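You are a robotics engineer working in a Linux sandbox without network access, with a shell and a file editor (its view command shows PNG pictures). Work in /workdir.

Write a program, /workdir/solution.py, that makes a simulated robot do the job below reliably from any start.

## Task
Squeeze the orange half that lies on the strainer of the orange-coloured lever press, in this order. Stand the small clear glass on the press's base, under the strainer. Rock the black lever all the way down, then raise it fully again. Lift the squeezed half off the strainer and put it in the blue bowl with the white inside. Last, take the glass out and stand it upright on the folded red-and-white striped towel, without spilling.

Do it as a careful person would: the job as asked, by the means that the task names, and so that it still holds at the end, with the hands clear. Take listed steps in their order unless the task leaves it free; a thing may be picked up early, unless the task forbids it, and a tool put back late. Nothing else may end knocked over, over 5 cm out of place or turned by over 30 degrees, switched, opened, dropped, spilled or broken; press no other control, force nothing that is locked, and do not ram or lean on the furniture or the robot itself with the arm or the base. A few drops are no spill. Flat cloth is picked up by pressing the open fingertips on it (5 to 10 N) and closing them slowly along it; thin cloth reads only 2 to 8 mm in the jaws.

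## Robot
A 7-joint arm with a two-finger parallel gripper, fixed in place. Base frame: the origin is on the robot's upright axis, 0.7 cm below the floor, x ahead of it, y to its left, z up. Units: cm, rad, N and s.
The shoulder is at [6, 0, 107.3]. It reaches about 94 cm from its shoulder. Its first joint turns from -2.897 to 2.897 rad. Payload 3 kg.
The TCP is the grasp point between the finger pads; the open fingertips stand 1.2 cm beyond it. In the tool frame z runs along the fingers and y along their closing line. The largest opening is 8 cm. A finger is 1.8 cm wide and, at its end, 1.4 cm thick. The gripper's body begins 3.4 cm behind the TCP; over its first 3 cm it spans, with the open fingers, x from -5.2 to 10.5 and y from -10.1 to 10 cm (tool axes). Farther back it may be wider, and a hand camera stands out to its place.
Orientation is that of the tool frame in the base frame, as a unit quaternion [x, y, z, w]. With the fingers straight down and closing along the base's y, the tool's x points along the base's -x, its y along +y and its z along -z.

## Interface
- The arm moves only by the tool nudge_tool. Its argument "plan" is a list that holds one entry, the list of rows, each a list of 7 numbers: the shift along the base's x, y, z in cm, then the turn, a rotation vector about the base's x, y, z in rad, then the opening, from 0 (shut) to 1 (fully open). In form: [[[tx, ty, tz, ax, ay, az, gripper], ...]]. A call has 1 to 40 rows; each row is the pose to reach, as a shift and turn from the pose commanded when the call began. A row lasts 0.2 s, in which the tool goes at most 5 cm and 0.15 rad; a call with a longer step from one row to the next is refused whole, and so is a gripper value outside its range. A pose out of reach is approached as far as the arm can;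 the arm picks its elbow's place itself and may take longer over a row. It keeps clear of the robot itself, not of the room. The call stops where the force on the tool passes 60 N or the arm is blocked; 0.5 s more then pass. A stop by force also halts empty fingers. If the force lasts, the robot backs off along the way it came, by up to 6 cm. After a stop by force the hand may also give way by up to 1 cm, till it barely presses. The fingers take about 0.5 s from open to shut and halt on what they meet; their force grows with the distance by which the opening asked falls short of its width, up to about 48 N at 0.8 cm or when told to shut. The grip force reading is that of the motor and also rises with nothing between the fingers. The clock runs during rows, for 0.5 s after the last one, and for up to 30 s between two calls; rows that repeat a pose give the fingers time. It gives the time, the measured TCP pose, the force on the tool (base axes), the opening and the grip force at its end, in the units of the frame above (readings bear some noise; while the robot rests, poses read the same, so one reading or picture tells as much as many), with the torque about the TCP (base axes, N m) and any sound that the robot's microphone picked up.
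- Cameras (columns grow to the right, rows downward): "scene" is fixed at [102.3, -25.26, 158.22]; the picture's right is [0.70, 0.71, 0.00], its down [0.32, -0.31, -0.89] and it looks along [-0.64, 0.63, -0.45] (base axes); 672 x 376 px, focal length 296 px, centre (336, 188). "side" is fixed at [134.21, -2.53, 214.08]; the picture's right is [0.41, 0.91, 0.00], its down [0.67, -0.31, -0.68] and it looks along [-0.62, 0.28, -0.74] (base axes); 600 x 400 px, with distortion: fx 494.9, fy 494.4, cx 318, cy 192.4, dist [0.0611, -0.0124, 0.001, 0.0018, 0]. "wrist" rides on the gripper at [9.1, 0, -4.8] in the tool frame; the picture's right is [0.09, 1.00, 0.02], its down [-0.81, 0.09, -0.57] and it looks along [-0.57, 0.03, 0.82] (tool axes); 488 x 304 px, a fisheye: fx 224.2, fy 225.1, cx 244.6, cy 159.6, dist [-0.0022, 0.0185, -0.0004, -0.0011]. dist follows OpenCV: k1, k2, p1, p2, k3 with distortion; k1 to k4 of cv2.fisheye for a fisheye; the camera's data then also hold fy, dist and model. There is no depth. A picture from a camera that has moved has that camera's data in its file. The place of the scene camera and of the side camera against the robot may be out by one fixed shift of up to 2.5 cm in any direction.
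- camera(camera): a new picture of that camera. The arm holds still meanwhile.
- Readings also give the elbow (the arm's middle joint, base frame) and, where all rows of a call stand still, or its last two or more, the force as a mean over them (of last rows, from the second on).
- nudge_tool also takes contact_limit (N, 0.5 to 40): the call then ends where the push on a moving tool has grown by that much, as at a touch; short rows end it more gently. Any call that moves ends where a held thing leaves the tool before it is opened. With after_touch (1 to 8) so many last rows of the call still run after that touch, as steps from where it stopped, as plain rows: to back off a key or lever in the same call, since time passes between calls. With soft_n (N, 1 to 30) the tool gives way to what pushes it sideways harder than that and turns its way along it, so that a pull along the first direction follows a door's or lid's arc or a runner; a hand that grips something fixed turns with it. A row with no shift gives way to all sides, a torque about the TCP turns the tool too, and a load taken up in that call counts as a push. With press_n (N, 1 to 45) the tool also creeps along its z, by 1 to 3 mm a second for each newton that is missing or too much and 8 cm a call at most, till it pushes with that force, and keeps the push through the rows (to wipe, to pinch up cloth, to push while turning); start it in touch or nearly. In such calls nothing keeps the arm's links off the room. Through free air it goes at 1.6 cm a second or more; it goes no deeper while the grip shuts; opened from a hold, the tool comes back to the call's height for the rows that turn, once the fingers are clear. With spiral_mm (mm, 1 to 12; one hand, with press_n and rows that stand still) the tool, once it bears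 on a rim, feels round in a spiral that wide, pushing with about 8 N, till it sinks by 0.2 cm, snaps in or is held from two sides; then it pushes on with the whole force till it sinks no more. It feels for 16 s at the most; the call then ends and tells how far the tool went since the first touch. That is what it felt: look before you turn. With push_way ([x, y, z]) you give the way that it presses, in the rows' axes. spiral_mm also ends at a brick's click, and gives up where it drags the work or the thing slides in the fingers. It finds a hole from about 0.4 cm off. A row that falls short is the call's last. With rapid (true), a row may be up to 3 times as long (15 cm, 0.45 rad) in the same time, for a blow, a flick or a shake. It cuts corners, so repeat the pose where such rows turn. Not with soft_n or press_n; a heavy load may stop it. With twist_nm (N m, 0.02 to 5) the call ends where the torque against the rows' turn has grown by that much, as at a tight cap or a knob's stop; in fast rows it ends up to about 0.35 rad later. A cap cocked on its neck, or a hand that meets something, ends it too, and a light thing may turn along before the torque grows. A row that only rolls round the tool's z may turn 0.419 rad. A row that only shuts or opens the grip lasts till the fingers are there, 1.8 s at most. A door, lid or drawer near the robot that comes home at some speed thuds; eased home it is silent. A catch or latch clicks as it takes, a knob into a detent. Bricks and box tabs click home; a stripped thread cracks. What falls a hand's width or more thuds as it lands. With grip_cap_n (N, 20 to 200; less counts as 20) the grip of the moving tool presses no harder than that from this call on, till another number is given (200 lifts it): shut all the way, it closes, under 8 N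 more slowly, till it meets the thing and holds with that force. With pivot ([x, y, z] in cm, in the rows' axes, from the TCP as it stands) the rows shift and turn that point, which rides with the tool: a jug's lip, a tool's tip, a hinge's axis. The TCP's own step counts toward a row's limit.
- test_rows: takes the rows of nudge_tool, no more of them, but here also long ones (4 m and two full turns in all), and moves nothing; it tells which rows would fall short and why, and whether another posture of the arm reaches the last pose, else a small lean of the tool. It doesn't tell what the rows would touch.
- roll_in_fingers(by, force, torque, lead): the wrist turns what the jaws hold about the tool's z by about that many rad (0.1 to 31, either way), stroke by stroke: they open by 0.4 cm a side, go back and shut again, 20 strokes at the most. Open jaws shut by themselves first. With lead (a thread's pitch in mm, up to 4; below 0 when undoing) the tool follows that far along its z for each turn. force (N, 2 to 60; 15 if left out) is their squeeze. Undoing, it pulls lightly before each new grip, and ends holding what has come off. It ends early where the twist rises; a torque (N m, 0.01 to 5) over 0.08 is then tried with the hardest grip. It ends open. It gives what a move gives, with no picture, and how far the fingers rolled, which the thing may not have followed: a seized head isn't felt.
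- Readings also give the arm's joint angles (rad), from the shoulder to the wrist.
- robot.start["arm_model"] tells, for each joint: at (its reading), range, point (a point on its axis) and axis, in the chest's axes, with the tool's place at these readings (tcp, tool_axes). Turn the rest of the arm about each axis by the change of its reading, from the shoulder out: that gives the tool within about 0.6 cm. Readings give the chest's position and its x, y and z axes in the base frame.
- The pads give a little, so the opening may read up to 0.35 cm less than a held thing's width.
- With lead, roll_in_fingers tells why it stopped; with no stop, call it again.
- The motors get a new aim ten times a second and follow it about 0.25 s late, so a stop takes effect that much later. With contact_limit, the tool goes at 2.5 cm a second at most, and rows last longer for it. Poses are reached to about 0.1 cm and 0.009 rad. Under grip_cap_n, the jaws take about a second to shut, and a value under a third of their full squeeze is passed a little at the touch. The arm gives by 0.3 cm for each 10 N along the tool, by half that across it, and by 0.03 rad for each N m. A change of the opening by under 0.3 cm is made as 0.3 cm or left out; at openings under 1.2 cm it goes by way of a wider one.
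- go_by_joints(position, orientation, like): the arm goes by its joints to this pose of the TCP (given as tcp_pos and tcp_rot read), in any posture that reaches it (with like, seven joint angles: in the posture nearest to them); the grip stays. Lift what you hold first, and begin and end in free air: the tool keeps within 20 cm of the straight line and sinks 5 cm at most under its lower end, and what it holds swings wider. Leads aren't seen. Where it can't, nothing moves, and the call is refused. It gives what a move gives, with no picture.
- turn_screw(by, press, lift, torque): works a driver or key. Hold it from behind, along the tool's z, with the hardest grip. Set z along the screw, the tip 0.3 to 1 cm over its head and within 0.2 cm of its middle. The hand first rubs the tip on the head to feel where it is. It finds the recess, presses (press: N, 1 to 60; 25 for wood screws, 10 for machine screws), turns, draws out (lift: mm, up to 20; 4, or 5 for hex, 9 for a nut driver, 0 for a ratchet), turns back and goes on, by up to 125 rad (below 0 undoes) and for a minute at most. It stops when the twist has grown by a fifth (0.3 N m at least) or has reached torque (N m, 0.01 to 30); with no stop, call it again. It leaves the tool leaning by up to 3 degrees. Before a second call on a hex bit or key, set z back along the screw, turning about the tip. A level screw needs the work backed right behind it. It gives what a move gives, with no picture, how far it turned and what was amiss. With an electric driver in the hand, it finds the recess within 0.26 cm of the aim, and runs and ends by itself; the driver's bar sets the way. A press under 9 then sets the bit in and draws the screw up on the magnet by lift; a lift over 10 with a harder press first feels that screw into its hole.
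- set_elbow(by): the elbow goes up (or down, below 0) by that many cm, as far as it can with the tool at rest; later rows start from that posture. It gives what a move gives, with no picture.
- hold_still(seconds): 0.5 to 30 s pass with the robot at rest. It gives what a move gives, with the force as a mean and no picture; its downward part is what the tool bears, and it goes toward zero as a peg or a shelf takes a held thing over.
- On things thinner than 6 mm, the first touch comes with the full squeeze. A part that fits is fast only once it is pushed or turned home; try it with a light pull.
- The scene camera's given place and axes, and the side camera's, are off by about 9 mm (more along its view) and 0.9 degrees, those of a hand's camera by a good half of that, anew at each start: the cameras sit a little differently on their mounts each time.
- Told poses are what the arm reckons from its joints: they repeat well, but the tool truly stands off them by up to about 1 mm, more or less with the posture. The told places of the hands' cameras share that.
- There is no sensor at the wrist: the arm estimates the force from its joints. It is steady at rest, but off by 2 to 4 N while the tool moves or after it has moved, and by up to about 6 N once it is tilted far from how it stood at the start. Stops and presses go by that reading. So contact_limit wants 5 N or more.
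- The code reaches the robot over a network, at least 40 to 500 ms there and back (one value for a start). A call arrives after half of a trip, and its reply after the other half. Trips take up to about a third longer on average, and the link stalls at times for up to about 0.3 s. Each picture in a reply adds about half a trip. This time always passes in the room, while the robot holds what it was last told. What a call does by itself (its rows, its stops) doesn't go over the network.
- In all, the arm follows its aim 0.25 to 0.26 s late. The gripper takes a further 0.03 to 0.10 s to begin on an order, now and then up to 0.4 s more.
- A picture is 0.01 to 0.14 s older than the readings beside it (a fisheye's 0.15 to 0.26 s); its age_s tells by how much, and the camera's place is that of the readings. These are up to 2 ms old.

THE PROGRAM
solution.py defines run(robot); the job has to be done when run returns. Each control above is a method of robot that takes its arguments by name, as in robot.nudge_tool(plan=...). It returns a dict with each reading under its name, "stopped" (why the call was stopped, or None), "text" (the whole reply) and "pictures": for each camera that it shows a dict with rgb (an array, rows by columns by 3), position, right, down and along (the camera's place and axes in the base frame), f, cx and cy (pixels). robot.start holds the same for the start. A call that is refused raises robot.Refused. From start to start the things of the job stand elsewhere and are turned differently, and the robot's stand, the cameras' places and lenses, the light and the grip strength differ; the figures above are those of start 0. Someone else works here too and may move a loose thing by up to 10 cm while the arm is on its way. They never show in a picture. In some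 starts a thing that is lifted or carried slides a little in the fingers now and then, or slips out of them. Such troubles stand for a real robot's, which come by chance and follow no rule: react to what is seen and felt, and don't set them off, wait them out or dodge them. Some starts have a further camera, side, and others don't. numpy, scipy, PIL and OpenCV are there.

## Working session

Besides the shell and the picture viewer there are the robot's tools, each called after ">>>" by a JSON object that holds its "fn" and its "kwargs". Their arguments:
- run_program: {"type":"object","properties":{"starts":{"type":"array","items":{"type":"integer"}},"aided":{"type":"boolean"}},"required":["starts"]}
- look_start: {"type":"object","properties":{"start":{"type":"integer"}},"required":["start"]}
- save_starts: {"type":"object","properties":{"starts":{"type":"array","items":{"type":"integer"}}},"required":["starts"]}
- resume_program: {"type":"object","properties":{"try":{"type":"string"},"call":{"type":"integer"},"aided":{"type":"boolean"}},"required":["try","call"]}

Start 0 reads:
t: 0.0
tcp_pos: [22.98, 24.47, 150.0]
tcp_rot: [0.0, 1.0, 0.001, 0.001]
ft_force: [0.0, 0.0, 0.0]
torque: [0.0, 0.0, 0.0]
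opening: 8.02
grasp_force: 0.0
joint angles: [0.806, -0.36, 0.089, 1.234, 0.042, 2.262, 0.916]
elbow: [3.09, -1.98, 139.8]
chest position: [-0.02, -0.02, 107.31]
chest axes: [[1.0, 0.0003, 0.0], [-0.0003, 1.0, 0.0], [0.0, 0.0, 1.0]]
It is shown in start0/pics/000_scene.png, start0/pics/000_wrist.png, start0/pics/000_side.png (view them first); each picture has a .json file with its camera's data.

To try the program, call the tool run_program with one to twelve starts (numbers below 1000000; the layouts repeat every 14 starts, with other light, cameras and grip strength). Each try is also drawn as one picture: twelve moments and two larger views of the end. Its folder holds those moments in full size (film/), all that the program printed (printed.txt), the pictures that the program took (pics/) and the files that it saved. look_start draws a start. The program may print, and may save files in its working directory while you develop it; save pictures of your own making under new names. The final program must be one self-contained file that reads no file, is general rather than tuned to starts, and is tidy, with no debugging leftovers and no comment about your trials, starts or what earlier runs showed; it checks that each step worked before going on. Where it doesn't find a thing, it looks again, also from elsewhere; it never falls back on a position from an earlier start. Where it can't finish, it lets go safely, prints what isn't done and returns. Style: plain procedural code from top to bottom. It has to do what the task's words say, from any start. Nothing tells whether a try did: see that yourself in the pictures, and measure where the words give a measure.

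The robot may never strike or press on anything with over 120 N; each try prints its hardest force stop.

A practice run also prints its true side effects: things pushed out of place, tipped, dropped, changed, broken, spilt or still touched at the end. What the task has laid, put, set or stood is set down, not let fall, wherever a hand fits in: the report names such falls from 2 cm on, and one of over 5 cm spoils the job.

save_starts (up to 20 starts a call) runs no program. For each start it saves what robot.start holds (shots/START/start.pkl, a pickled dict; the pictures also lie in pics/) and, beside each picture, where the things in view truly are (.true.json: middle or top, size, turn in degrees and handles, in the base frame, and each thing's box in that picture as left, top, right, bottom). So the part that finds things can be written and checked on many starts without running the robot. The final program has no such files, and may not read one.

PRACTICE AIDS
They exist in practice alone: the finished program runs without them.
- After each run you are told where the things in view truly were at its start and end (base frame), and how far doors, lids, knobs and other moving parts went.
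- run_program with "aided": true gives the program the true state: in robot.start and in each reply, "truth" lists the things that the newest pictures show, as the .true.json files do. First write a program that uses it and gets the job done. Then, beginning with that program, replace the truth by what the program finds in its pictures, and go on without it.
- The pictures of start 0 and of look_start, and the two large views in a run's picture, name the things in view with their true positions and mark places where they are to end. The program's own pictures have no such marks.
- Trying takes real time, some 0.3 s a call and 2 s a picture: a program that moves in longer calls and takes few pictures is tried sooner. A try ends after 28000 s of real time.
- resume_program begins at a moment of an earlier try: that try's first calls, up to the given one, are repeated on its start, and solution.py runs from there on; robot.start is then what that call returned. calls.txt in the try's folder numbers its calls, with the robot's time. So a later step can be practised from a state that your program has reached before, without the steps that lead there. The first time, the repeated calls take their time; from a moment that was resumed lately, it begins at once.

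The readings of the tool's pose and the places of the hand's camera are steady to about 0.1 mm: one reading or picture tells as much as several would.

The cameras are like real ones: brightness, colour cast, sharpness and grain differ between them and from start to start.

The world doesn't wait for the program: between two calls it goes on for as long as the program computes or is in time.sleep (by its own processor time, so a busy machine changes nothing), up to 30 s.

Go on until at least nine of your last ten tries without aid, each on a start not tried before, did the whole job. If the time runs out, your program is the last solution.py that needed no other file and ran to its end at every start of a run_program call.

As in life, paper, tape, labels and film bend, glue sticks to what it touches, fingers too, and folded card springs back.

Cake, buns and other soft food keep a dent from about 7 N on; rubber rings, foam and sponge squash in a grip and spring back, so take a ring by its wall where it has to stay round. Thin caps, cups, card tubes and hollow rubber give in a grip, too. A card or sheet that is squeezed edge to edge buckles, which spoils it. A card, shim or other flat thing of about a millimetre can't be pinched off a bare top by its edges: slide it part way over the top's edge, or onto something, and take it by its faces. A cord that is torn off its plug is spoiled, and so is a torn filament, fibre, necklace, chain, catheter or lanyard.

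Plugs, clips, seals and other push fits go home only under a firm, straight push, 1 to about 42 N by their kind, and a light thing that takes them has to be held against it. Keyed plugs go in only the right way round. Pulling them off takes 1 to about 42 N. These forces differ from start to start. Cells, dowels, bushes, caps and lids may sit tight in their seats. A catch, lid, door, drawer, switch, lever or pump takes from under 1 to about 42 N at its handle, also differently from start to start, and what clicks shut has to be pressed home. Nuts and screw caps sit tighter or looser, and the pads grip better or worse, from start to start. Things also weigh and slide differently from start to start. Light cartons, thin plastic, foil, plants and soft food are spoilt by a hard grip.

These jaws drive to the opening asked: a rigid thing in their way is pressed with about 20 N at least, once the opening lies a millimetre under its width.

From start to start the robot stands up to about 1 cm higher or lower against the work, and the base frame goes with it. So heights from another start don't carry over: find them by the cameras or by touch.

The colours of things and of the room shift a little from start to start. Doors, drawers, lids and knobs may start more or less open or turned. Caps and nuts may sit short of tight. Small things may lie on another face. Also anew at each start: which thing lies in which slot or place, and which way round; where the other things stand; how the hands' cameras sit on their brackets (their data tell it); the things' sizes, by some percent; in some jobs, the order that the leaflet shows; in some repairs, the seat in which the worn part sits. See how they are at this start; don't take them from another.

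```bash
cd /workdir; ls -laR . | head -50; cat start0/pics/*.json; nproc; free -g; python3 -c "import cv2, numpy, scipy; print(cv2.__version__, numpy.__version__, scipy.__version__)"
```

```text
.:
total 16
drwxr-xr-x  4 agent agent 4096 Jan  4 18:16 .
drwxr-xr-x 22 root  root  4096 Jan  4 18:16 ..
drwxr-xr-x  2 agent agent 4096 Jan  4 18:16 pics
drwxr-xr-x  3 agent agent 4096 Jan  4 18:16 start0

./pics:
total 8
drwxr-xr-x 2 agent agent 4096 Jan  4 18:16 .
drwxr-xr-x 4 agent agent 4096 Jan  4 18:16 ..

./start0:
total 12
drwxr-xr-x 3 agent agent 4096 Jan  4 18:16 .
drwxr-xr-x 4 agent agent 4096 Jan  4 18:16 ..
drwxr-xr-x 2 agent agent 4096 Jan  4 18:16 pics

./start0/pics:
total 1092
drwxr-xr-x 2 agent agent   4096 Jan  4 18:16 .
drwxr-xr-x 3 agent agent   4096 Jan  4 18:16 ..
-rw-r--r-- 1 agent agent    196 Jan  1  1970 000_scene.json
-rw-r--r-- 1 agent agent 441294 Jan  1  1970 000_scene.png
-rw-r--r-- 1 agent agent    272 Jan  1  1970 000_side.json
-rw-r--r-- 1 agent agent 412485 Jan  1  1970 000_side.png
-rw-r--r-- 1 agent agent    274 Jan  1  1970 000_wrist.json
-rw-r--r-- 1 agent agent 240709 Jan  1  1970 000_wrist.png
{"position": [102.3, -25.26, 158.22], "right": [0.6993, 0.7148, 0.0], "down": [0.3199, -0.3129, -0.8943], "along": [-0.6392, 0.6254, -0.4475], "f": 296.3, "cx": 336.0, "cy": 188.0, "age_s": 0.013}{"position": [134.21, -2.53, 214.08], "right": [0.415, 0.9098, 0.0], "down": [0.6689, -0.3051, -0.6779], "along": [-0.6167, 0.2813, -0.7352], "f": 494.9, "cx": 318.0, "cy": 192.4, "fy": 494.4, "dist": [0.0611, -0.0124, 0.001, 0.0018, 0], "model": "radial", "age_s": 0.021}{"position": [13.83, 24.51, 154.85], "right": [-0.0903, 0.9957, -0.0226], "down": [0.812, 0.0868, 0.5773], "along": [0.5767, 0.0338, -0.8162], "f": 224.2, "cx": 244.6, "cy": 159.6, "fy": 225.1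, "dist": [-0.0022, 0.0185, -0.0004, -0.0011], "model": "fisheye", "age_s": 0.182}2
               total        used        free      shared  buff/cache   available
Mem:               3           0           3           0           0           3
Swap:              0           0           0
4.12.0 2.3.5 1.16.1
```

View /workdir/start0/pics/000_scene.png

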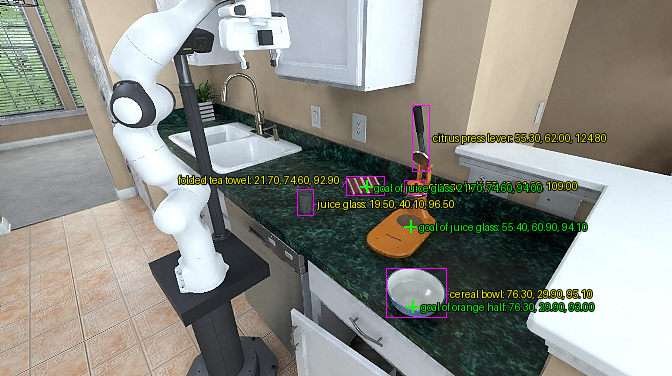

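View /workdir/start0/pics/000_wrist.png

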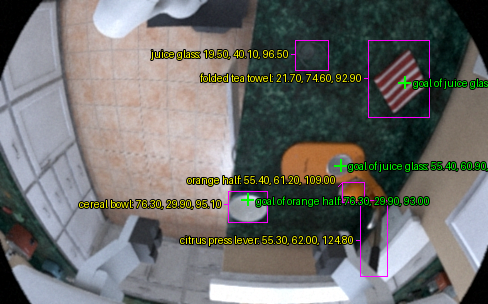

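View /workdir/start0/pics/000_side.png

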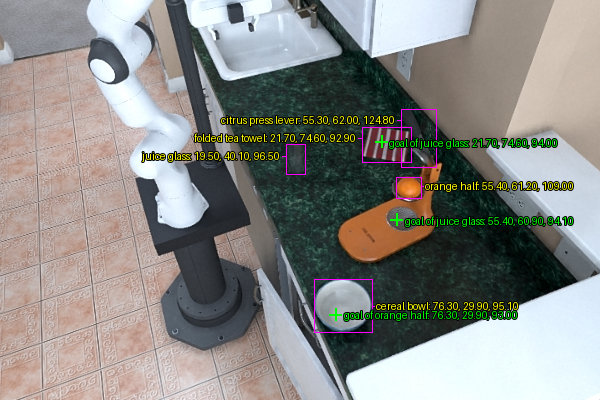

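>>> {"fn": "save_starts", "kwargs": {"starts": [0,1,2,3,4,5,6,7,8,9,10,11,12,13,14,15,16,17,18,19]}}

```text
shots/0: start.pkl, pics/000_scene.true.json, pics/000_wrist.true.json, pics/000_side.true.json
shots/1: start.pkl, pics/000_scene.true.json, pics/000_wrist.true.json, pics/000_side.true.json
shots/2: start.pkl, pics/000_scene.true.json, pics/000_wrist.true.json, pics/000_side.true.json
shots/3: start.pkl, pics/000_scene.true.json, pics/000_wrist.true.json, pics/000_side.true.json
shots/4: start.pkl, pics/000_scene.true.json, pics/000_wrist.true.json, pics/000_side.true.json
shots/5: start.pkl, pics/000_scene.true.json, pics/000_wrist.true.json, pics/000_side.true.json
shots/6: start.pkl, pics/000_scene.true.json, pics/000_wrist.true.json, pics/000_side.true.json
shots/7: start.pkl, pics/000_scene.true.json, pics/000_wrist.true.json, pics/000_side.true.json
shots/8: start.pkl, pics/000_scene.true.json, pics/000_wrist.true.json, pics/000_side.true.json
shots/9: start.pkl, pics/000_scene.true.json, pics/000_wrist.true.json, pics/000_side.true.json
shots/10: start.pkl, pics/000_scene.true.json, pics/000_wrist.true.json, pics/000_side.true.json
shots/11: start.pkl, pics/000_scene.true.json, pics/000_wrist.true.json, pics/000_side.true.json
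shots/12: start.pkl, pics/000_scene.true.json, pics/000_wrist.true.json, pics/000_side.true.json
shots/13: start.pkl, pics/000_scene.true.json, pics/000_wrist.true.json, pics/000_side.true.json
shots/14: start.pkl, pics/000_scene.true.json, pics/000_wrist.true.json, pics/000_side.true.json
shots/15: start.pkl, pics/000_scene.true.json, pics/000_wrist.true.json, pics/000_side.true.json
shots/16: start.pkl, pics/000_scene.true.json, pics/000_wrist.true.json, pics/000_side.true.json
shots/17: start.pkl, pics/000_scene.true.json, pics/000_wrist.true.json, pics/000_side.true.json
shots/18: start.pkl, pics/000_scene.true.json, pics/000_wrist.true.json, pics/000_side.true.json
shots/19: start.pkl, pics/000_scene.true.json, pics/000_wrist.true.json, pics/000_side.true.json
```

```bash
cd /workdir; ls shots/0 shots/0/pics; cat shots/0/pics/*.true.json; python3 -c "
import pickle
d=pickle.load(open('shots/0/start.pkl','rb'))
for k,v in d.items():
    if k=='pictures':
        for c,p in v.items(): print(c,{a:(b if a!='rgb' else b.shape) for a,b in p.items()})
    else: print(k,repr(v))
"
```

```text
shots/0:
pics
start.pkl

shots/0/pics:
000_scene.json
000_scene.png
000_scene.true.json
000_side.json
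000_side.png
000_side.true.json
000_wrist.json
000_wrist.png
000_wrist.true.json
{"time_s": 0.0, "things": [{"name": "juice glass", "centre": [19.5, 40.1, 96.5], "size": [6.5, 6.2, 8.9], "yaw": -15.0, "tilt": 0, "foot_top_z": [92.1, 101.0], "box": [297, 189, 313, 215]}, {"name": "citrus press stand", "top": [55.4, 60.9, 94.1], "size": [9.0, 9.0], "yaw": 6.0}, {"name": "citrus press lever", "centre": [55.3, 62.0, 124.8], "handles": [[55.7, 58.1, 133.1]], "moves": "turns", "axis": [0.99, 0.1, 0.0], "pivot": [54.6, 68.6, 113.3], "now": -62.0, "shut_open": [-62.0, 0.0], "box": [412, 105, 429, 171]}, {"name": "orange half", "centre": [55.4, 61.2, 109.0], "size": [7.2, 7.2, 3.5], "yaw": 96.0, "tilt": 0, "foot_top_z": [107.3, 110.8], "box": [404, 180, 425, 194]}, {"name": "cereal bowl", "centre": [76.3, 29.9, 95.1], "size": [15.0, 14.3, 5.9], "yaw": -45.0, "tilt": 0, "foot_top_z": [92.1, 98.0], "box": [386, 268, 446, 317]}, {"name": "folded tea towel", "centre": [21.7, 74.6, 92.9], "size": [15.8, 16.4, 1.7], "yaw": -128.0, "tilt": 0, "foot_top_z": [92.0, 93.8], "box": [346, 176, 384, 195]}]}{"time_s": 0.0, "things": [{"name": "juice glass", "centre": [19.5, 40.1, 96.5], "size": [6.5, 6.2, 8.9], "yaw": -15.0, "tilt": 0, "foot_top_z": [92.1, 101.0], "box": [286, 144, 305, 174]}, {"name": "citrus press stand", "top": [55.4, 60.9, 94.1], "size": [9.0, 9.0], "yaw": 6.0}, {"name": "citrus press lever", "centre": [55.3, 62.0, 124.8], "handles": [[55.7, 58.1, 133.1]], "moves": "turns", "axis": [0.99, 0.1, 0.0], "pivot": [54.6, 68.6, 113.3], "now": -62.0, "shut_open": [-62.0, 0.0], "box": [401, 109, 436, 167]}, {"name": "orange half", "centre": [55.4, 61.2, 109.0], "size": [7.2, 7.2, 3.5], "yaw": 96.0, "tilt": 0, "foot_top_z": [107.3, 110.8], "box": [396, 177, 421, 198]}, {"name": "cereal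 bowl", "centre": [76.3, 29.9, 95.1], "size": [15.0, 14.3, 5.9], "yaw": -45.0, "tilt": 0, "foot_top_z": [92.1, 98.0], "box": [314, 279, 372, 332]}, {"name": "folded tea towel", "centre": [21.7, 74.6, 92.9], "size": [15.8, 16.4, 1.7], "yaw": -128.0, "tilt": 0, "foot_top_z": [92.0, 93.8], "box": [362, 127, 411, 162]}]}{"time_s": 0.0, "things": [{"name": "juice glass", "centre": [19.5, 40.1, 96.5], "size": [6.5, 6.2, 8.9], "yaw": -15.0, "tilt": 0, "foot_top_z": [92.1, 101.0], "box": [295, 40, 328, 70]}, {"name": "citrus press stand", "top": [55.4, 60.9, 94.1], "size": [9.0, 9.0], "yaw": 6.0}, {"name": "citrus press lever", "centre": [55.3, 62.0, 124.8], "handles": [[55.7, 58.1, 133.1]], "moves": "turns", "axis": [0.99, 0.1, 0.0], "pivot": [54.6, 68.6, 113.3], "now": -62.0, "shut_open": [-62.0, 0.0], "box": [360, 200, 387, 276]}, {"name": "orange half", "centre": [55.4, 61.2, 109.0], "size": [7.2, 7.2, 3.5], "yaw": 96.0, "tilt": 0, "foot_top_z": [107.3, 110.8], "box": [342, 182, 364, 202]}, {"name": "cereal bowl", "centre": [76.3, 29.9, 95.1], "size": [15.0, 14.3, 5.9], "yaw": -45.0, "tilt": 0, "foot_top_z": [92.1, 98.0], "box": [228, 191, 267, 222]}, {"name": "folded tea towel", "centre": [21.7, 74.6, 92.9], "size": [15.8, 16.4, 1.7], "yaw": -128.0, "tilt": 0, "foot_top_z": [92.0, 93.8], "box": [368, 40, 429, 117]}]}stopped None
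text 't: 0.0\ntcp_pos: [22.98, 24.47, 150.0]\ntcp_rot: [0.0, 1.0, 0.001, 0.001]\nft_force: [0.0, 0.0, 0.0]\ntorque: [0.0, 0.0, 0.0]\nopening: 8.02\ngrasp_force: 0.0\njoint angles: [0.806, -0.36, 0.089, 1.234, 0.042, 2.262, 0.916]\nelbow: [3.09, -1.98, 139.8]\nchest position: [-0.02, -0.02, 107.31]\nchest axes: [[1.0, 0.0003, 0.0], [-0.0003, 1.0, 0.0], [0.0, 0.0, 1.0]]'
t 0.0
tcp_pos [22.98, 24.47, 150.0]
tcp_rot [0.0, 1.0, 0.001, 0.001]
ft_force [0.0, 0.0, 0.0]
torque [0.0, 0.0, 0.0]
opening 8.02
grasp_force 0.0
joint angles [0.806, -0.36, 0.089, 1.234, 0.042, 2.262, 0.916]
elbow [3.09, -1.98, 139.8]
chest position [-0.02, -0.02, 107.31]
chest axes [[1.0, 0.0003, 0.0], [-0.0003, 1.0, 0.0], [0.0, 0.0, 1.0]]
scene {'position': array([102.3 , -25.26, 158.22]), 'right': array([0.6993, 0.7148, 0.    ]), 'down': array([ 0.3199, -0.3129, -0.8943]), 'along': array([-0.6392,  0.6254, -0.4475]), 'f': 296.3, 'cx': 336.0, 'cy': 188.0, 'age_s': 0.013, 'rgb': (376, 672, 3)}
wrist {'position': array([ 13.83,  24.51, 154.85]), 'right': array([-0.0903,  0.9957, -0.0226]), 'down': array([0.812 , 0.0868, 0.5773]), 'along': array([ 0.5767,  0.0338, -0.8162]), 'f': 224.2, 'cx': 244.6, 'cy': 159.6, 'fy': 225.1, 'dist': array([-0.0022,  0.0185, -0.0004, -0.0011]), 'model': 'fisheye', 'age_s': 0.182, 'rgb': (304, 488, 3)}
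side {'position': array([134.21,  -2.53, 214.08]), 'right': array([0.415 , 0.9098, 0.    ]), 'down': array([ 0.6689, -0.3051, -0.6779]), 'along': array([-0.6167,  0.2813, -0.7352]), 'f': 494.9, 'cx': 318.0, 'cy': 192.4, 'fy': 494.4, 'dist': array([ 0.0611, -0.0124,  0.001 ,  0.0018,  0.    ]), 'model': 'radial', 'age_s': 0.021, 'rgb': (400, 600, 3)}
arm_model {'at': [0.80652, -0.36006, 0.08884, 1.23482, 0.04136, 2.26264, 0.9163], 'range': [[-2.86234, 2.86234], [-1.72788, 1.72788], [-2.86234, 2.86234], [0.10472, 3.03687], [-2.86234, 2.86234], [-0.57596, 3.12414], [-3.64774, 2.07694]], 'point': [[6.0, 0.0, 0.0], [6.0, 0.0, 0.0], [-1.71, -8.04, 29.57], [3.09, -1.98, 32.47], [17.58, 17.44, 63.38], [17.58, 17.44, 63.38], [22.96, 24.44, 52.7]], 'axis': [[0.0, 0.0, 1.0], [-0.7218, 0.6921, 0.0], [-0.2439, -0.2544, 0.9358], [-0.7764, 0.6294, -0.0313], [0.4682, 0.6093, 0.64], [-0.7932, 0.6089, 0.0005], [0.0012, 0.0025, -1.0]], 'slides': [False, False, False, False, False, False, False], 'tcp': [22.97, 24.47, 42.7], 'tool_axes': [[-1.0, 0.0003, -0.0012], [0.0003, 1.0, 0.0025], [0.0012, 0.0025, -1.0]]}
```

```bash
cd /workdir; mkdir -p dev; cat > dev/common.py <<'E'
import pickle, json, glob, numpy as np
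def load(s):
    d=pickle.load(open(f'/workdir/shots/{s}/start.pkl','rb'))
    T={}
    for f in glob.glob(f'/workdir/shots/{s}/pics/*.true.json'):
        for t in json.load(open(f))['things']: T[t['name']]=t
    return d,T
E
python3 -c "
import sys; sys.path.insert(0,'dev')
from common import *
for s in range(20):
    d,T=load(s)
    print(s,d['tcp_pos'],d['tcp_rot'],d['joint angles'],d['chest position'],list(d['pictures']), d['pictures']['scene']['position'], d['pictures']['side']['position'])
    for n,t in T.items(): print('   ',{k:v for k,v in t.items() if k not in('box','moves','tilt')})
"
python3 -c "
from PIL import Image
for cam in ['scene','side','wrist']:
  for k in range(2):
    ims=[Image.open(f'shots/{s}/pics/000_{cam}.png') for s in range(k*8,k*8+8)]
    w,h=ims[0].size
    M=Image.new('RGB',(w*2,h*4))
    for i,im in enumerate(ims): M.paste(im,((i%2)*w,(i//2)*h))
    M.save(f'dev/m_{cam}{k}.png')
"
```

```text
0 [22.98, 24.47, 150.0] [0.0, 1.0, 0.001, 0.001] [0.806, -0.36, 0.089, 1.234, 0.042, 2.262, 0.916] [-0.02, -0.02, 107.31] ['scene', 'wrist', 'side'] [102.3  -25.26 158.22] [134.21  -2.53 214.08]
    {'name': 'juice glass', 'centre': [19.5, 40.1, 96.5], 'size': [6.5, 6.2, 8.9], 'yaw': -15.0, 'foot_top_z': [92.1, 101.0]}
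    {'name': 'citrus press stand', 'top': [55.4, 60.9, 94.1], 'size': [9.0, 9.0], 'yaw': 6.0}
    {'name': 'citrus press lever', 'centre': [55.3, 62.0, 124.8], 'handles': [[55.7, 58.1, 133.1]], 'axis': [0.99, 0.1, 0.0], 'pivot': [54.6, 68.6, 113.3], 'now': -62.0, 'shut_open': [-62.0, 0.0]}
    {'name': 'orange half', 'centre': [55.4, 61.2, 109.0], 'size': [7.2, 7.2, 3.5], 'yaw': 96.0, 'foot_top_z': [107.3, 110.8]}
    {'name': 'cereal bowl', 'centre': [76.3, 29.9, 95.1], 'size': [15.0, 14.3, 5.9], 'yaw': -45.0, 'foot_top_z': [92.1, 98.0]}
    {'name': 'folded tea towel', 'centre': [21.7, 74.6, 92.9], 'size': [15.8, 16.4, 1.7], 'yaw': -128.0, 'foot_top_z': [92.0, 93.8]}
1 [32.18, -9.36, 147.64] [0.0, 1.0, 0.002, 0.0] [-0.03, -0.49, -0.157, 1.422, -0.087, 2.203, -0.22] [-0.0, -0.01, 107.3] ['scene', 'wrist', 'side'] [-30.46 101.08 174.69] [ 34.56 -34.97 201.08]
    {'name': 'juice glass', 'centre': [77.2, 28.9, 95.4], 'size': [6.3, 6.0, 8.6], 'yaw': 160.0, 'foot_top_z': [91.0, 99.7]}
    {'name': 'citrus press stand', 'top': [75.8, 13.5, 93.0], 'size': [9.0, 9.0], 'yaw': -95.0}
    {'name': 'citrus press lever', 'centre': [76.9, 13.4, 123.8], 'handles': [[73.0, 13.7, 132.1]], 'axis': [-0.08, -1.0, 0.0], 'pivot': [83.6, 12.8, 112.2], 'now': -62.0, 'shut_open': [-62.0, 0.0]}
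    {'name': 'orange half', 'centre': [76.1, 13.5, 108.0], 'size': [7.2, 7.2, 3.5], 'yaw': -5.0, 'foot_top_z': [106.2, 109.7]}
    {'name': 'cereal bowl', 'centre': [84.1, -8.0, 94.0], 'size': [15.0, 14.3, 5.9], 'yaw': 4.0, 'foot_top_z': [91.0, 97.0]}
    {'name': 'folded tea towel', 'centre': [77.8, 45.4, 91.9], 'size': [15.8, 16.4, 1.7], 'yaw': 175.0, 'foot_top_z': [91.0, 92.8]}
2 [18.62, -27.93, 147.15] [0.0, 1.0, -0.001, 0.0] [-0.876, -0.429, -0.148, 1.396, -0.075, 2.166, -1.052] [-0.0, 0.01, 107.28] ['scene', 'wrist', 'side'] [ 79.11  38.73 144.45] [-65.56 -68.85 209.91]
    {'name': 'juice glass', 'centre': [61.0, -30.8, 94.7], 'size': [6.1, 5.8, 8.4], 'yaw': -61.0, 'foot_top_z': [90.5, 98.8]}
    {'name': 'citrus press stand', 'top': [35.9, -63.3, 92.4], 'size': [9.0, 9.0], 'yaw': -145.0}
    {'name': 'citrus press lever', 'centre': [36.5, -64.3, 123.2], 'handles': [[34.3, -61.1, 131.5]], 'axis': [-0.82, -0.57, 0.0], 'pivot': [40.3, -69.8, 111.6], 'now': -62.0, 'shut_open': [-62.0, 0.0]}
    {'name': 'orange half', 'centre': [36.0, -63.6, 107.4], 'size': [7.2, 7.2, 3.5], 'yaw': -55.0, 'foot_top_z': [105.7, 109.1]}
    {'name': 'cereal bowl', 'centre': [16.7, -72.0, 93.4], 'size': [15.0, 14.3, 5.9], 'yaw': -26.0, 'foot_top_z': [90.5, 96.4]}
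    {'name': 'folded tea towel', 'centre': [70.3, -42.5, 91.3], 'size': [15.8, 16.4, 1.7], 'yaw': -70.0, 'foot_top_z': [90.4, 92.2]}
3 [40.98, 2.19, 145.01] [0.001, 1.0, 0.0, 0.0] [0.01, -0.356, 0.033, 1.419, 0.012, 2.079, 0.049] [0.01, -0.01, 107.31] ['scene', 'wrist', 'side'] [-67.75  96.95 177.75] [-18.55  63.07 201.15]
    {'name': 'juice glass', 'centre': [34.8, 31.0, 94.8], 'size': [6.2, 5.9, 8.5], 'yaw': -20.0, 'foot_top_z': [90.5, 99.0]}
    {'name': 'citrus press stand', 'top': [60.2, 40.2, 92.5], 'size': [9.0, 9.0], 'yaw': -27.0}
    {'name': 'citrus press lever', 'centre': [60.7, 41.3, 123.2], 'handles': [[58.9, 37.8, 131.5]], 'axis': [0.89, -0.46, 0.0], 'pivot': [63.8, 47.2, 111.7], 'now': -62.0, 'shut_open': [-62.0, 0.0]}
    {'name': 'orange half', 'centre': [60.3, 40.5, 107.4], 'size': [7.2, 7.2, 3.5], 'yaw': 63.0, 'foot_top_z': [105.7, 109.2]}
    {'name': 'cereal bowl', 'centre': [72.2, 21.0, 93.5], 'size': [15.0, 14.3, 5.9], 'yaw': 19.0, 'foot_top_z': [90.5, 96.4]}
    {'name': 'folded tea towel', 'centre': [26.5, 62.8, 91.3], 'size': [15.8, 16.4, 1.7], 'yaw': 14.0, 'foot_top_z': [90.4, 92.2]}
4 [8.41, -32.52, 148.53] [0.0, 1.0, 0.0, 0.0] [-1.311, -0.33, -0.115, 1.264, -0.045, 2.204, -1.447] [0.0, -0.0, 107.3] ['scene', 'wrist', 'side'] [ 39.27  54.61 168.15] [-24.6  -77.81 198.11]
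    {'name': 'juice glass', 'centre': [65.7, -23.4, 94.9], 'size': [6.2, 5.9, 8.5], 'yaw': -36.0, 'foot_top_z': [90.7, 99.2]}
    {'name': 'citrus press stand', 'top': [61.3, -59.8, 92.6], 'size': [9.0, 9.0], 'yaw': -129.0}
    {'name': 'citrus press lever', 'centre': [62.2, -60.5, 123.4], 'handles': [[59.2, -58.0, 131.7]], 'axis': [-0.63, -0.78, 0.0], 'pivot': [67.3, -64.7, 111.8], 'now': -62.0, 'shut_open': [-62.0, 0.0]}
    {'name': 'orange half', 'centre': [61.5, -60.0, 107.6], 'size': [7.2, 7.2, 3.5], 'yaw': -39.0, 'foot_top_z': [105.9, 109.4]}
    {'name': 'cereal bowl', 'centre': [33.6, -85.1, 93.6], 'size': [15.0, 14.3, 5.9], 'yaw': -104.0, 'foot_top_z': [90.7, 96.6]}
    {'name': 'folded tea towel', 'centre': [88.0, -34.4, 91.5], 'size': [15.8, 16.4, 1.7], 'yaw': 132.0, 'foot_top_z': [90.6, 92.4]}
5 [28.41, -29.61, 144.91] [0.001, 1.0, 0.0, 0.0] [-0.908, -0.298, -0.01, 1.368, -0.003, 2.072, -0.918] [0.0, 0.0, 107.29] ['scene', 'wrist', 'side'] [ 58.81  54.16 143.44] [ 98.17  54.97 205.8 ]
    {'name': 'juice glass', 'centre': [63.2, -27.0, 94.9], 'size': [6.5, 6.2, 8.9], 'yaw': -125.0, 'foot_top_z': [90.4, 99.3]}
    {'name': 'citrus press stand', 'top': [55.2, -48.7, 92.4], 'size': [9.0, 9.0], 'yaw': -139.0}
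    {'name': 'citrus press lever', 'centre': [55.9, -49.6, 123.2], 'handles': [[53.4, -46.7, 131.5]], 'axis': [-0.75, -0.66, 0.0], 'pivot': [60.3, -54.6, 111.6], 'now': -62.0, 'shut_open': [-62.0, 0.0]}
    {'name': 'orange half', 'centre': [55.4, -49.0, 107.4], 'size': [7.2, 7.2, 3.5], 'yaw': -49.0, 'foot_top_z': [105.6, 109.1]}
    {'name': 'cereal bowl', 'centre': [31.2, -69.9, 93.4], 'size': [15.0, 14.3, 5.9], 'yaw': 70.0, 'foot_top_z': [90.4, 96.4]}
    {'name': 'folded tea towel', 'centre': [86.0, -33.7, 91.3], 'size': [15.8, 16.4, 1.7], 'yaw': -92.0, 'foot_top_z': [90.4, 92.2]}
6 [33.95, 22.47, 146.37] [0.001, 1.0, 0.001, -0.001] [0.604, -0.297, 0.049, 1.316, 0.019, 2.122, 0.661] [-0.01, -0.01, 107.3] ['scene', 'wrist', 'side'] [ 80.49 -67.64 162.37] [123.33  -9.26 190.42]
    {'name': 'juice glass', 'centre': [30.8, 23.4, 96.0], 'size': [6.1, 5.8, 8.4], 'yaw': -166.0, 'foot_top_z': [91.8, 100.2]}
    {'name': 'citrus press stand', 'top': [61.4, 30.0, 93.8], 'size': [9.0, 9.0], 'yaw': -31.0}
    {'name': 'citrus press lever', 'centre': [62.0, 31.0, 124.5], 'handles': [[60.0, 27.7, 132.8]], 'axis': [0.86, -0.51, 0.0], 'pivot': [65.4, 36.7, 113.0], 'now': -62.0, 'shut_open': [-62.0, 0.0]}
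    {'name': 'orange half', 'centre': [61.6, 30.3, 108.7], 'size': [7.2, 7.2, 3.5], 'yaw': 59.0, 'foot_top_z': [107.0, 110.5]}
    {'name': 'cereal bowl', 'centre': [80.4, 14.7, 94.8], 'size': [15.0, 14.3, 5.9], 'yaw': -50.0, 'foot_top_z': [91.8, 97.7]}
    {'name': 'folded tea towel', 'centre': [44.5, 58.1, 92.6], 'size': [15.8, 16.4, 1.7], 'yaw': -179.0, 'foot_top_z': [91.7, 93.5]}
7 [39.31, -8.27, 144.98] [0.0, 1.0, 0.0, 0.0] [-0.12, -0.379, -0.077, 1.436, -0.033, 2.082, -0.208] [0.0, -0.01, 107.29] ['scene', 'wrist', 'side'] [ -5.38  66.65 164.85] [ -4.17  67.36 224.96]
    {'name': 'juice glass', 'centre': [46.8, 9.5, 94.7], 'size': [6.1, 5.8, 8.4], 'yaw': 1.0, 'foot_top_z': [90.5, 98.9]}
    {'name': 'citrus press stand', 'top': [75.4, -9.2, 92.5], 'size': [9.0, 9.0], 'yaw': -76.0}
    {'name': 'citrus press lever', 'centre': [76.5, -8.9, 123.3], 'handles': [[72.7, -9.8, 131.6]], 'axis': [0.23, -0.97, 0.0], 'pivot': [83.0, -7.3, 111.7], 'now': -62.0, 'shut_open': [-62.0, 0.0]}
    {'name': 'orange half', 'centre': [75.7, -9.1, 107.5], 'size': [7.2, 7.2, 3.5], 'yaw': 14.0, 'foot_top_z': [105.7, 109.2]}
    {'name': 'cereal bowl', 'centre': [59.4, -33.9, 93.5], 'size': [15.0, 14.3, 5.9], 'yaw': 101.0, 'foot_top_z': [90.5, 96.5]}
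    {'name': 'folded tea towel', 'centre': [77.7, 23.1, 91.4], 'size': [15.8, 16.4, 1.7], 'yaw': 31.0, 'foot_top_z': [90.5, 92.3]}
8 [18.06, 28.3, 148.57] [0.0, 1.0, 0.0, 0.0] [1.155, -0.375, 0.007, 1.306, 0.003, 2.21, 1.164] [-0.0, 0.0, 107.3] ['scene', 'wrist', 'side'] [ 66.85 -27.52 157.27] [-64.29  52.04 186.53]
    {'name': 'juice glass', 'centre': [7.6, 61.1, 96.2], 'size': [6.7, 6.4, 9.2], 'yaw': 8.0, 'foot_top_z': [91.6, 100.7]}
    {'name': 'citrus press stand', 'top': [23.8, 45.2, 93.5], 'size': [9.0, 9.0], 'yaw': -34.0}
    {'name': 'citrus press lever', 'centre': [24.4, 46.2, 124.3], 'handles': [[22.2, 42.9, 132.6]], 'axis': [0.83, -0.56, 0.0], 'pivot': [28.2, 51.7, 112.7], 'now': -62.0, 'shut_open': [-62.0, 0.0]}
    {'name': 'orange half', 'centre': [23.9, 45.5, 108.5], 'size': [7.2, 7.2, 3.5], 'yaw': 56.0, 'foot_top_z': [106.8, 110.2]}
    {'name': 'cereal bowl', 'centre': [42.6, 35.9, 94.5], 'size': [15.0, 14.3, 5.9], 'yaw': 118.0, 'foot_top_z': [91.6, 97.5]}
    {'name': 'folded tea towel', 'centre': [-0.5, 80.7, 92.4], 'size': [15.8, 16.4, 1.7], 'yaw': 150.0, 'foot_top_z': [91.5, 93.3]}
9 [36.64, 18.38, 145.21] [0.0, 1.0, 0.002, 0.0] [0.461, -0.333, 0.051, 1.391, 0.021, 2.082, 0.52] [-0.0, 0.01, 107.29] ['scene', 'wrist', 'side'] [ 10.5   91.75 147.51] [ -1.37 -76.94 184.85]
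    {'name': 'juice glass', 'centre': [34.0, 13.5, 95.1], 'size': [6.5, 6.1, 8.8], 'yaw': 123.0, 'foot_top_z': [90.7, 99.5]}
    {'name': 'citrus press stand', 'top': [62.7, -15.4, 92.7], 'size': [9.0, 9.0], 'yaw': -93.0}
    {'name': 'citrus press lever', 'centre': [63.9, -15.5, 123.4], 'handles': [[60.0, -15.3, 131.7]], 'axis': [-0.05, -1.0, 0.0], 'pivot': [70.5, -15.8, 111.9], 'now': -62.0, 'shut_open': [-62.0, 0.0]}
    {'name': 'orange half', 'centre': [63.0, -15.5, 107.6], 'size': [7.2, 7.2, 3.5], 'yaw': -3.0, 'foot_top_z': [105.9, 109.4]}
    {'name': 'cereal bowl', 'centre': [59.3, -36.3, 93.7], 'size': [15.0, 14.3, 5.9], 'yaw': -16.0, 'foot_top_z': [90.7, 96.6]}
    {'name': 'folded tea towel', 'centre': [71.6, 29.2, 91.5], 'size': [15.8, 16.4, 1.7], 'yaw': -100.0, 'foot_top_z': [90.6, 92.4]}
10 [7.35, -32.77, 149.09] [0.0, 1.0, 0.0, 0.0] [-1.339, -0.305, -0.12, 1.22, -0.045, 2.224, -1.48] [-0.01, 0.01, 107.3] ['scene', 'wrist', 'side'] [ 60.83  67.18 150.97] [  -2.05 -101.41  179.69]
    {'name': 'juice glass', 'centre': [64.7, -13.4, 96.2], 'size': [6.4, 6.1, 8.7], 'yaw': -47.0, 'foot_top_z': [91.8, 100.6]}
    {'name': 'citrus press stand', 'top': [46.7, -45.4, 93.8], 'size': [9.0, 9.0], 'yaw': -156.0}
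    {'name': 'citrus press lever', 'centre': [47.1, -46.5, 124.5], 'handles': [[45.5, -42.9, 132.9]], 'axis': [-0.92, -0.4, 0.0], 'pivot': [49.8, -52.6, 113.0], 'now': -62.0, 'shut_open': [-62.0, 0.0]}
    {'name': 'orange half', 'centre': [46.8, -45.7, 108.8], 'size': [7.2, 7.2, 3.5], 'yaw': -66.0, 'foot_top_z': [107.0, 110.5]}
    {'name': 'cereal bowl', 'centre': [23.8, -57.7, 94.8], 'size': [15.0, 14.3, 5.9], 'yaw': 125.0, 'foot_top_z': [91.8, 97.8]}
    {'name': 'folded tea towel', 'centre': [81.8, -21.1, 92.7], 'size': [15.8, 16.4, 1.7], 'yaw': -117.0, 'foot_top_z': [91.8, 93.6]}
11 [30.18, -14.71, 148.31] [0.001, 1.0, 0.0, 0.0] [-0.379, -0.45, -0.086, 1.374, -0.047, 2.217, -0.482] [0.0, 0.01, 107.31] ['scene', 'wrist', 'side'] [-24.93  61.2  143.38] [-11.82  96.48 200.37]
    {'name': 'juice glass', 'centre': [47.3, 49.3, 96.2], 'size': [7.0, 6.7, 9.6], 'yaw': 136.0, 'foot_top_z': [91.4, 101.0]}
    {'name': 'citrus press stand', 'top': [56.0, 9.5, 93.4], 'size': [9.0, 9.0], 'yaw': -84.0}
    {'name': 'citrus press lever', 'centre': [57.1, 9.7, 124.1], 'handles': [[53.3, 9.2, 132.5]], 'axis': [0.11, -0.99, 0.0], 'pivot': [63.8, 10.4, 112.6], 'now': -62.0, 'shut_open': [-62.0, 0.0]}
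    {'name': 'orange half', 'centre': [56.3, 9.6, 108.4], 'size': [7.2, 7.2, 3.5], 'yaw': 6.0, 'foot_top_z': [106.6, 110.1]}
    {'name': 'cereal bowl', 'centre': [45.6, -18.0, 94.4], 'size': [15.0, 14.3, 5.9], 'yaw': 111.0, 'foot_top_z': [91.4, 97.4]}
    {'name': 'folded tea towel', 'centre': [76.2, 30.3, 92.3], 'size': [15.8, 16.4, 1.7], 'yaw': 0.0, 'foot_top_z': [91.3, 93.2]}
12 [-8.4, 40.18, 145.23] [0.0, 1.0, 0.0, -0.001] [1.049, 0.895, 2.447, 1.031, -1.14, 2.559, -3.643] [-0.02, 0.02, 107.31] ['scene', 'wrist', 'side'] [ 88.72  -9.63 158.8 ] [ 82.37  51.21 200.69]
    {'name': 'juice glass', 'centre': [-1.0, 45.0, 95.3], 'size': [6.7, 6.3, 9.1], 'yaw': -75.0, 'foot_top_z': [90.8, 99.9]}
    {'name': 'citrus press stand', 'top': [27.1, 55.6, 92.7], 'size': [9.0, 9.0], 'yaw': 7.0}
    {'name': 'citrus press lever', 'centre': [27.0, 56.7, 123.5], 'handles': [[27.4, 52.9, 131.8]], 'axis': [0.99, 0.12, 0.0], 'pivot': [26.2, 63.3, 111.9], 'now': -62.0, 'shut_open': [-62.0, 0.0]}
    {'name': 'orange half', 'centre': [27.1, 55.9, 107.7], 'size': [7.2, 7.2, 3.5], 'yaw': 97.0, 'foot_top_z': [106.0, 109.4]}
    {'name': 'cereal bowl', 'centre': [48.6, 56.2, 93.7], 'size': [15.0, 14.3, 5.9], 'yaw': -84.0, 'foot_top_z': [90.8, 96.7]}
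    {'name': 'folded tea towel', 'centre': [7.8, 73.3, 91.6], 'size': [15.8, 16.4, 1.7], 'yaw': -153.0, 'foot_top_z': [90.7, 92.5]}
13 [19.03, 27.62, 145.29] [-0.001, 1.0, -0.001, -0.001] [0.771, -0.483, 0.192, 1.497, 0.105, 2.121, 0.995] [-0.0, 0.01, 107.29] ['scene', 'wrist', 'side'] [ 24.48 -68.98 158.48] [ 81.16 -54.64 183.86]
    {'name': 'juice glass', 'centre': [24.3, 37.7, 95.3], 'size': [6.5, 6.2, 8.9], 'yaw': 159.0, 'foot_top_z': [90.9, 99.8]}
    {'name': 'citrus press stand', 'top': [60.2, 28.5, 92.8], 'size': [9.0, 9.0], 'yaw': -52.0}
    {'name': 'citrus press lever', 'centre': [61.1, 29.2, 123.6], 'handles': [[58.0, 26.8, 131.9]], 'axis': [0.62, -0.79, 0.0], 'pivot': [66.3, 33.3, 112.0], 'now': -62.0, 'shut_open': [-62.0, 0.0]}
    {'name': 'orange half', 'centre': [60.4, 28.6, 107.8], 'size': [7.2, 7.2, 3.5], 'yaw': 38.0, 'foot_top_z': [106.1, 109.6]}
    {'name': 'cereal bowl', 'centre': [88.9, 11.6, 93.8], 'size': [15.0, 14.3, 5.9], 'yaw': 48.0, 'foot_top_z': [90.9, 96.8]}
    {'name': 'folded tea towel', 'centre': [40.9, 52.1, 91.7], 'size': [15.8, 16.4, 1.7], 'yaw': -113.0, 'foot_top_z': [90.8, 92.6]}
14 [10.19, 31.98, 146.59] [0.0, 1.0, 0.001, 0.0] [1.29, -0.394, 0.087, 1.395, 0.04, 2.14, 1.393] [0.0, 0.0, 107.32] ['scene', 'wrist', 'side'] [132.69 -50.57 145.71] [128.4   19.75 174.6 ]
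    {'name': 'juice glass', 'centre': [19.5, 40.1, 96.5], 'size': [6.5, 6.2, 8.9], 'yaw': -15.0, 'foot_top_z': [92.1, 101.0]}
    {'name': 'citrus press stand', 'top': [55.4, 60.9, 94.1], 'size': [9.0, 9.0], 'yaw': 6.0}
    {'name': 'citrus press lever', 'centre': [55.3, 62.0, 124.8], 'handles': [[55.7, 58.1, 133.1]], 'axis': [0.99, 0.1, 0.0], 'pivot': [54.6, 68.6, 113.3], 'now': -62.0, 'shut_open': [-62.0, 0.0]}
    {'name': 'orange half', 'centre': [55.4, 61.2, 109.0], 'size': [7.2, 7.2, 3.5], 'yaw': 96.0, 'foot_top_z': [107.3, 110.8]}
    {'name': 'cereal bowl', 'centre': [76.3, 29.8, 95.1], 'size': [15.0, 14.3, 5.9], 'yaw': -45.0, 'foot_top_z': [92.1, 98.0]}
    {'name': 'folded tea towel', 'centre': [21.7, 74.6, 92.9], 'size': [15.8, 16.4, 1.7], 'yaw': -128.0, 'foot_top_z': [92.0, 93.8]}
15 [30.62, 13.75, 147.96] [0.001, 1.0, 0.0, -0.001] [0.449, -0.461, 0.03, 1.396, 0.017, 2.206, 0.489] [0.01, -0.0, 107.28] ['scene', 'wrist', 'side'] [ 10.64 -57.92 155.62] [  2.88  89.11 222.25]
    {'name': 'juice glass', 'centre': [77.2, 28.9, 95.4], 'size': [6.3, 6.0, 8.6], 'yaw': 159.0, 'foot_top_z': [91.0, 99.7]}
    {'name': 'citrus press stand', 'top': [75.8, 13.5, 93.0], 'size': [9.0, 9.0], 'yaw': -95.0}
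    {'name': 'citrus press lever', 'centre': [76.9, 13.4, 123.8], 'handles': [[73.0, 13.7, 132.1]], 'axis': [-0.08, -1.0, 0.0], 'pivot': [83.6, 12.8, 112.2], 'now': -62.0, 'shut_open': [-62.0, 0.0]}
    {'name': 'orange half', 'centre': [76.1, 13.4, 108.0], 'size': [7.2, 7.2, 3.5], 'yaw': -5.0, 'foot_top_z': [106.2, 109.7]}
    {'name': 'cereal bowl', 'centre': [84.1, -8.0, 94.0], 'size': [15.0, 14.3, 5.9], 'yaw': 4.0, 'foot_top_z': [91.0, 97.0]}
    {'name': 'folded tea towel', 'centre': [77.8, 45.4, 91.9], 'size': [15.8, 16.4, 1.7], 'yaw': 175.0, 'foot_top_z': [91.0, 92.8]}
16 [6.78, -32.91, 144.92] [0.001, 1.0, 0.0, 0.0] [-1.346, -0.421, -0.119, 1.471, -0.056, 2.087, -1.48] [0.0, -0.0, 107.29] ['scene', 'wrist', 'side'] [ 46.8   47.01 157.56] [-44.81 -85.39 174.88]
    {'name': 'juice glass', 'centre': [61.0, -30.8, 94.7], 'size': [6.1, 5.8, 8.4], 'yaw': -61.0, 'foot_top_z': [90.5, 98.8]}
    {'name': 'citrus press stand', 'top': [35.9, -63.3, 92.4], 'size': [9.0, 9.0], 'yaw': -145.0}
    {'name': 'citrus press lever', 'centre': [36.5, -64.3, 123.2], 'handles': [[34.3, -61.1, 131.5]], 'axis': [-0.82, -0.57, 0.0], 'pivot': [40.3, -69.8, 111.6], 'now': -62.0, 'shut_open': [-62.0, 0.0]}
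    {'name': 'orange half', 'centre': [36.1, -63.6, 107.4], 'size': [7.2, 7.2, 3.5], 'yaw': -55.0, 'foot_top_z': [105.7, 109.1]}
    {'name': 'cereal bowl', 'centre': [16.7, -72.0, 93.4], 'size': [15.0, 14.3, 5.9], 'yaw': -26.0, 'foot_top_z': [90.5, 96.4]}
    {'name': 'folded tea towel', 'centre': [70.3, -42.5, 91.3], 'size': [15.8, 16.4, 1.7], 'yaw': -70.0, 'foot_top_z': [90.4, 92.2]}
17 [28.07, 29.95, 144.94] [0.0, 1.0, -0.001, -0.001] [0.82, -0.295, 0.079, 1.361, 0.028, 2.075, 0.909] [0.0, 0.0, 107.3] ['scene', 'wrist', 'side'] [-50.1   70.5  152.09] [-15.48  72.43 198.92]
    {'name': 'juice glass', 'centre': [34.8, 31.0, 94.8], 'size': [6.2, 5.9, 8.5], 'yaw': -20.0, 'foot_top_z': [90.5, 99.0]}
    {'name': 'citrus press stand', 'top': [60.2, 40.2, 92.5], 'size': [9.0, 9.0], 'yaw': -27.0}
    {'name': 'citrus press lever', 'centre': [60.7, 41.3, 123.2], 'handles': [[58.9, 37.8, 131.5]], 'axis': [0.89, -0.46, 0.0], 'pivot': [63.8, 47.2, 111.7], 'now': -62.0, 'shut_open': [-62.0, 0.0]}
    {'name': 'orange half', 'centre': [60.3, 40.5, 107.4], 'size': [7.2, 7.2, 3.5], 'yaw': 63.0, 'foot_top_z': [105.7, 109.2]}
    {'name': 'cereal bowl', 'centre': [72.2, 21.0, 93.5], 'size': [15.0, 14.3, 5.9], 'yaw': 19.0, 'foot_top_z': [90.5, 96.4]}
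    {'name': 'folded tea towel', 'centre': [26.5, 62.8, 91.3], 'size': [15.8, 16.4, 1.7], 'yaw': 14.0, 'foot_top_z': [90.4, 92.2]}
18 [20.8, -26.38, 145.15] [0.0, 1.0, 0.0, 0.0] [-0.754, -0.494, -0.162, 1.515, -0.089, 2.114, -0.942] [0.01, -0.01, 107.29] ['scene', 'wrist', 'side'] [ 66.03  55.05 156.31] [-40.28 -71.01 179.55]
    {'name': 'juice glass', 'centre': [65.7, -23.4, 94.9], 'size': [6.2, 5.9, 8.5], 'yaw': -36.0, 'foot_top_z': [90.7, 99.2]}
    {'name': 'citrus press stand', 'top': [61.3, -59.8, 92.6], 'size': [9.0, 9.0], 'yaw': -129.0}
    {'name': 'citrus press lever', 'centre': [62.2, -60.5, 123.4], 'handles': [[59.2, -58.0, 131.7]], 'axis': [-0.63, -0.78, 0.0], 'pivot': [67.3, -64.7, 111.8], 'now': -62.0, 'shut_open': [-62.0, 0.0]}
    {'name': 'orange half', 'centre': [61.5, -60.0, 107.6], 'size': [7.2, 7.2, 3.5], 'yaw': -39.0, 'foot_top_z': [105.9, 109.4]}
    {'name': 'cereal bowl', 'centre': [33.6, -85.1, 93.6], 'size': [15.0, 14.3, 5.9], 'yaw': -104.0, 'foot_top_z': [90.7, 96.6]}
    {'name': 'folded tea towel', 'centre': [88.0, -34.4, 91.5], 'size': [15.8, 16.4, 1.7], 'yaw': 132.0, 'foot_top_z': [90.6, 92.4]}
19 [34.63, -16.53, 144.91] [0.0, 1.0, 0.0, 0.0] [-0.278, -0.421, -0.147, 1.468, -0.068, 2.089, -0.443] [0.01, -0.01, 107.3] ['scene', 'wrist', 'side'] [ 54.36  53.   156.86] [ 56.15  54.96 220.09]
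    {'name': 'juice glass', 'centre': [63.2, -27.0, 94.9], 'size': [6.5, 6.2, 8.9], 'yaw': -125.0, 'foot_top_z': [90.4, 99.3]}
    {'name': 'citrus press stand', 'top': [55.2, -48.7, 92.4], 'size': [9.0, 9.0], 'yaw': -139.0}
    {'name': 'citrus press lever', 'centre': [55.9, -49.6, 123.2], 'handles': [[53.4, -46.7, 131.5]], 'axis': [-0.75, -0.66, 0.0], 'pivot': [60.3, -54.6, 111.6], 'now': -62.0, 'shut_open': [-62.0, 0.0]}
    {'name': 'orange half', 'centre': [55.4, -49.0, 107.4], 'size': [7.2, 7.2, 3.5], 'yaw': -49.0, 'foot_top_z': [105.6, 109.1]}
    {'name': 'cereal bowl', 'centre': [31.2, -69.9, 93.4], 'size': [15.0, 14.3, 5.9], 'yaw': 70.0, 'foot_top_z': [90.4, 96.4]}
    {'name': 'folded tea towel', 'centre': [86.0, -33.7, 91.3], 'size': [15.8, 16.4, 1.7], 'yaw': -92.0, 'foot_top_z': [90.4, 92.2]}
```

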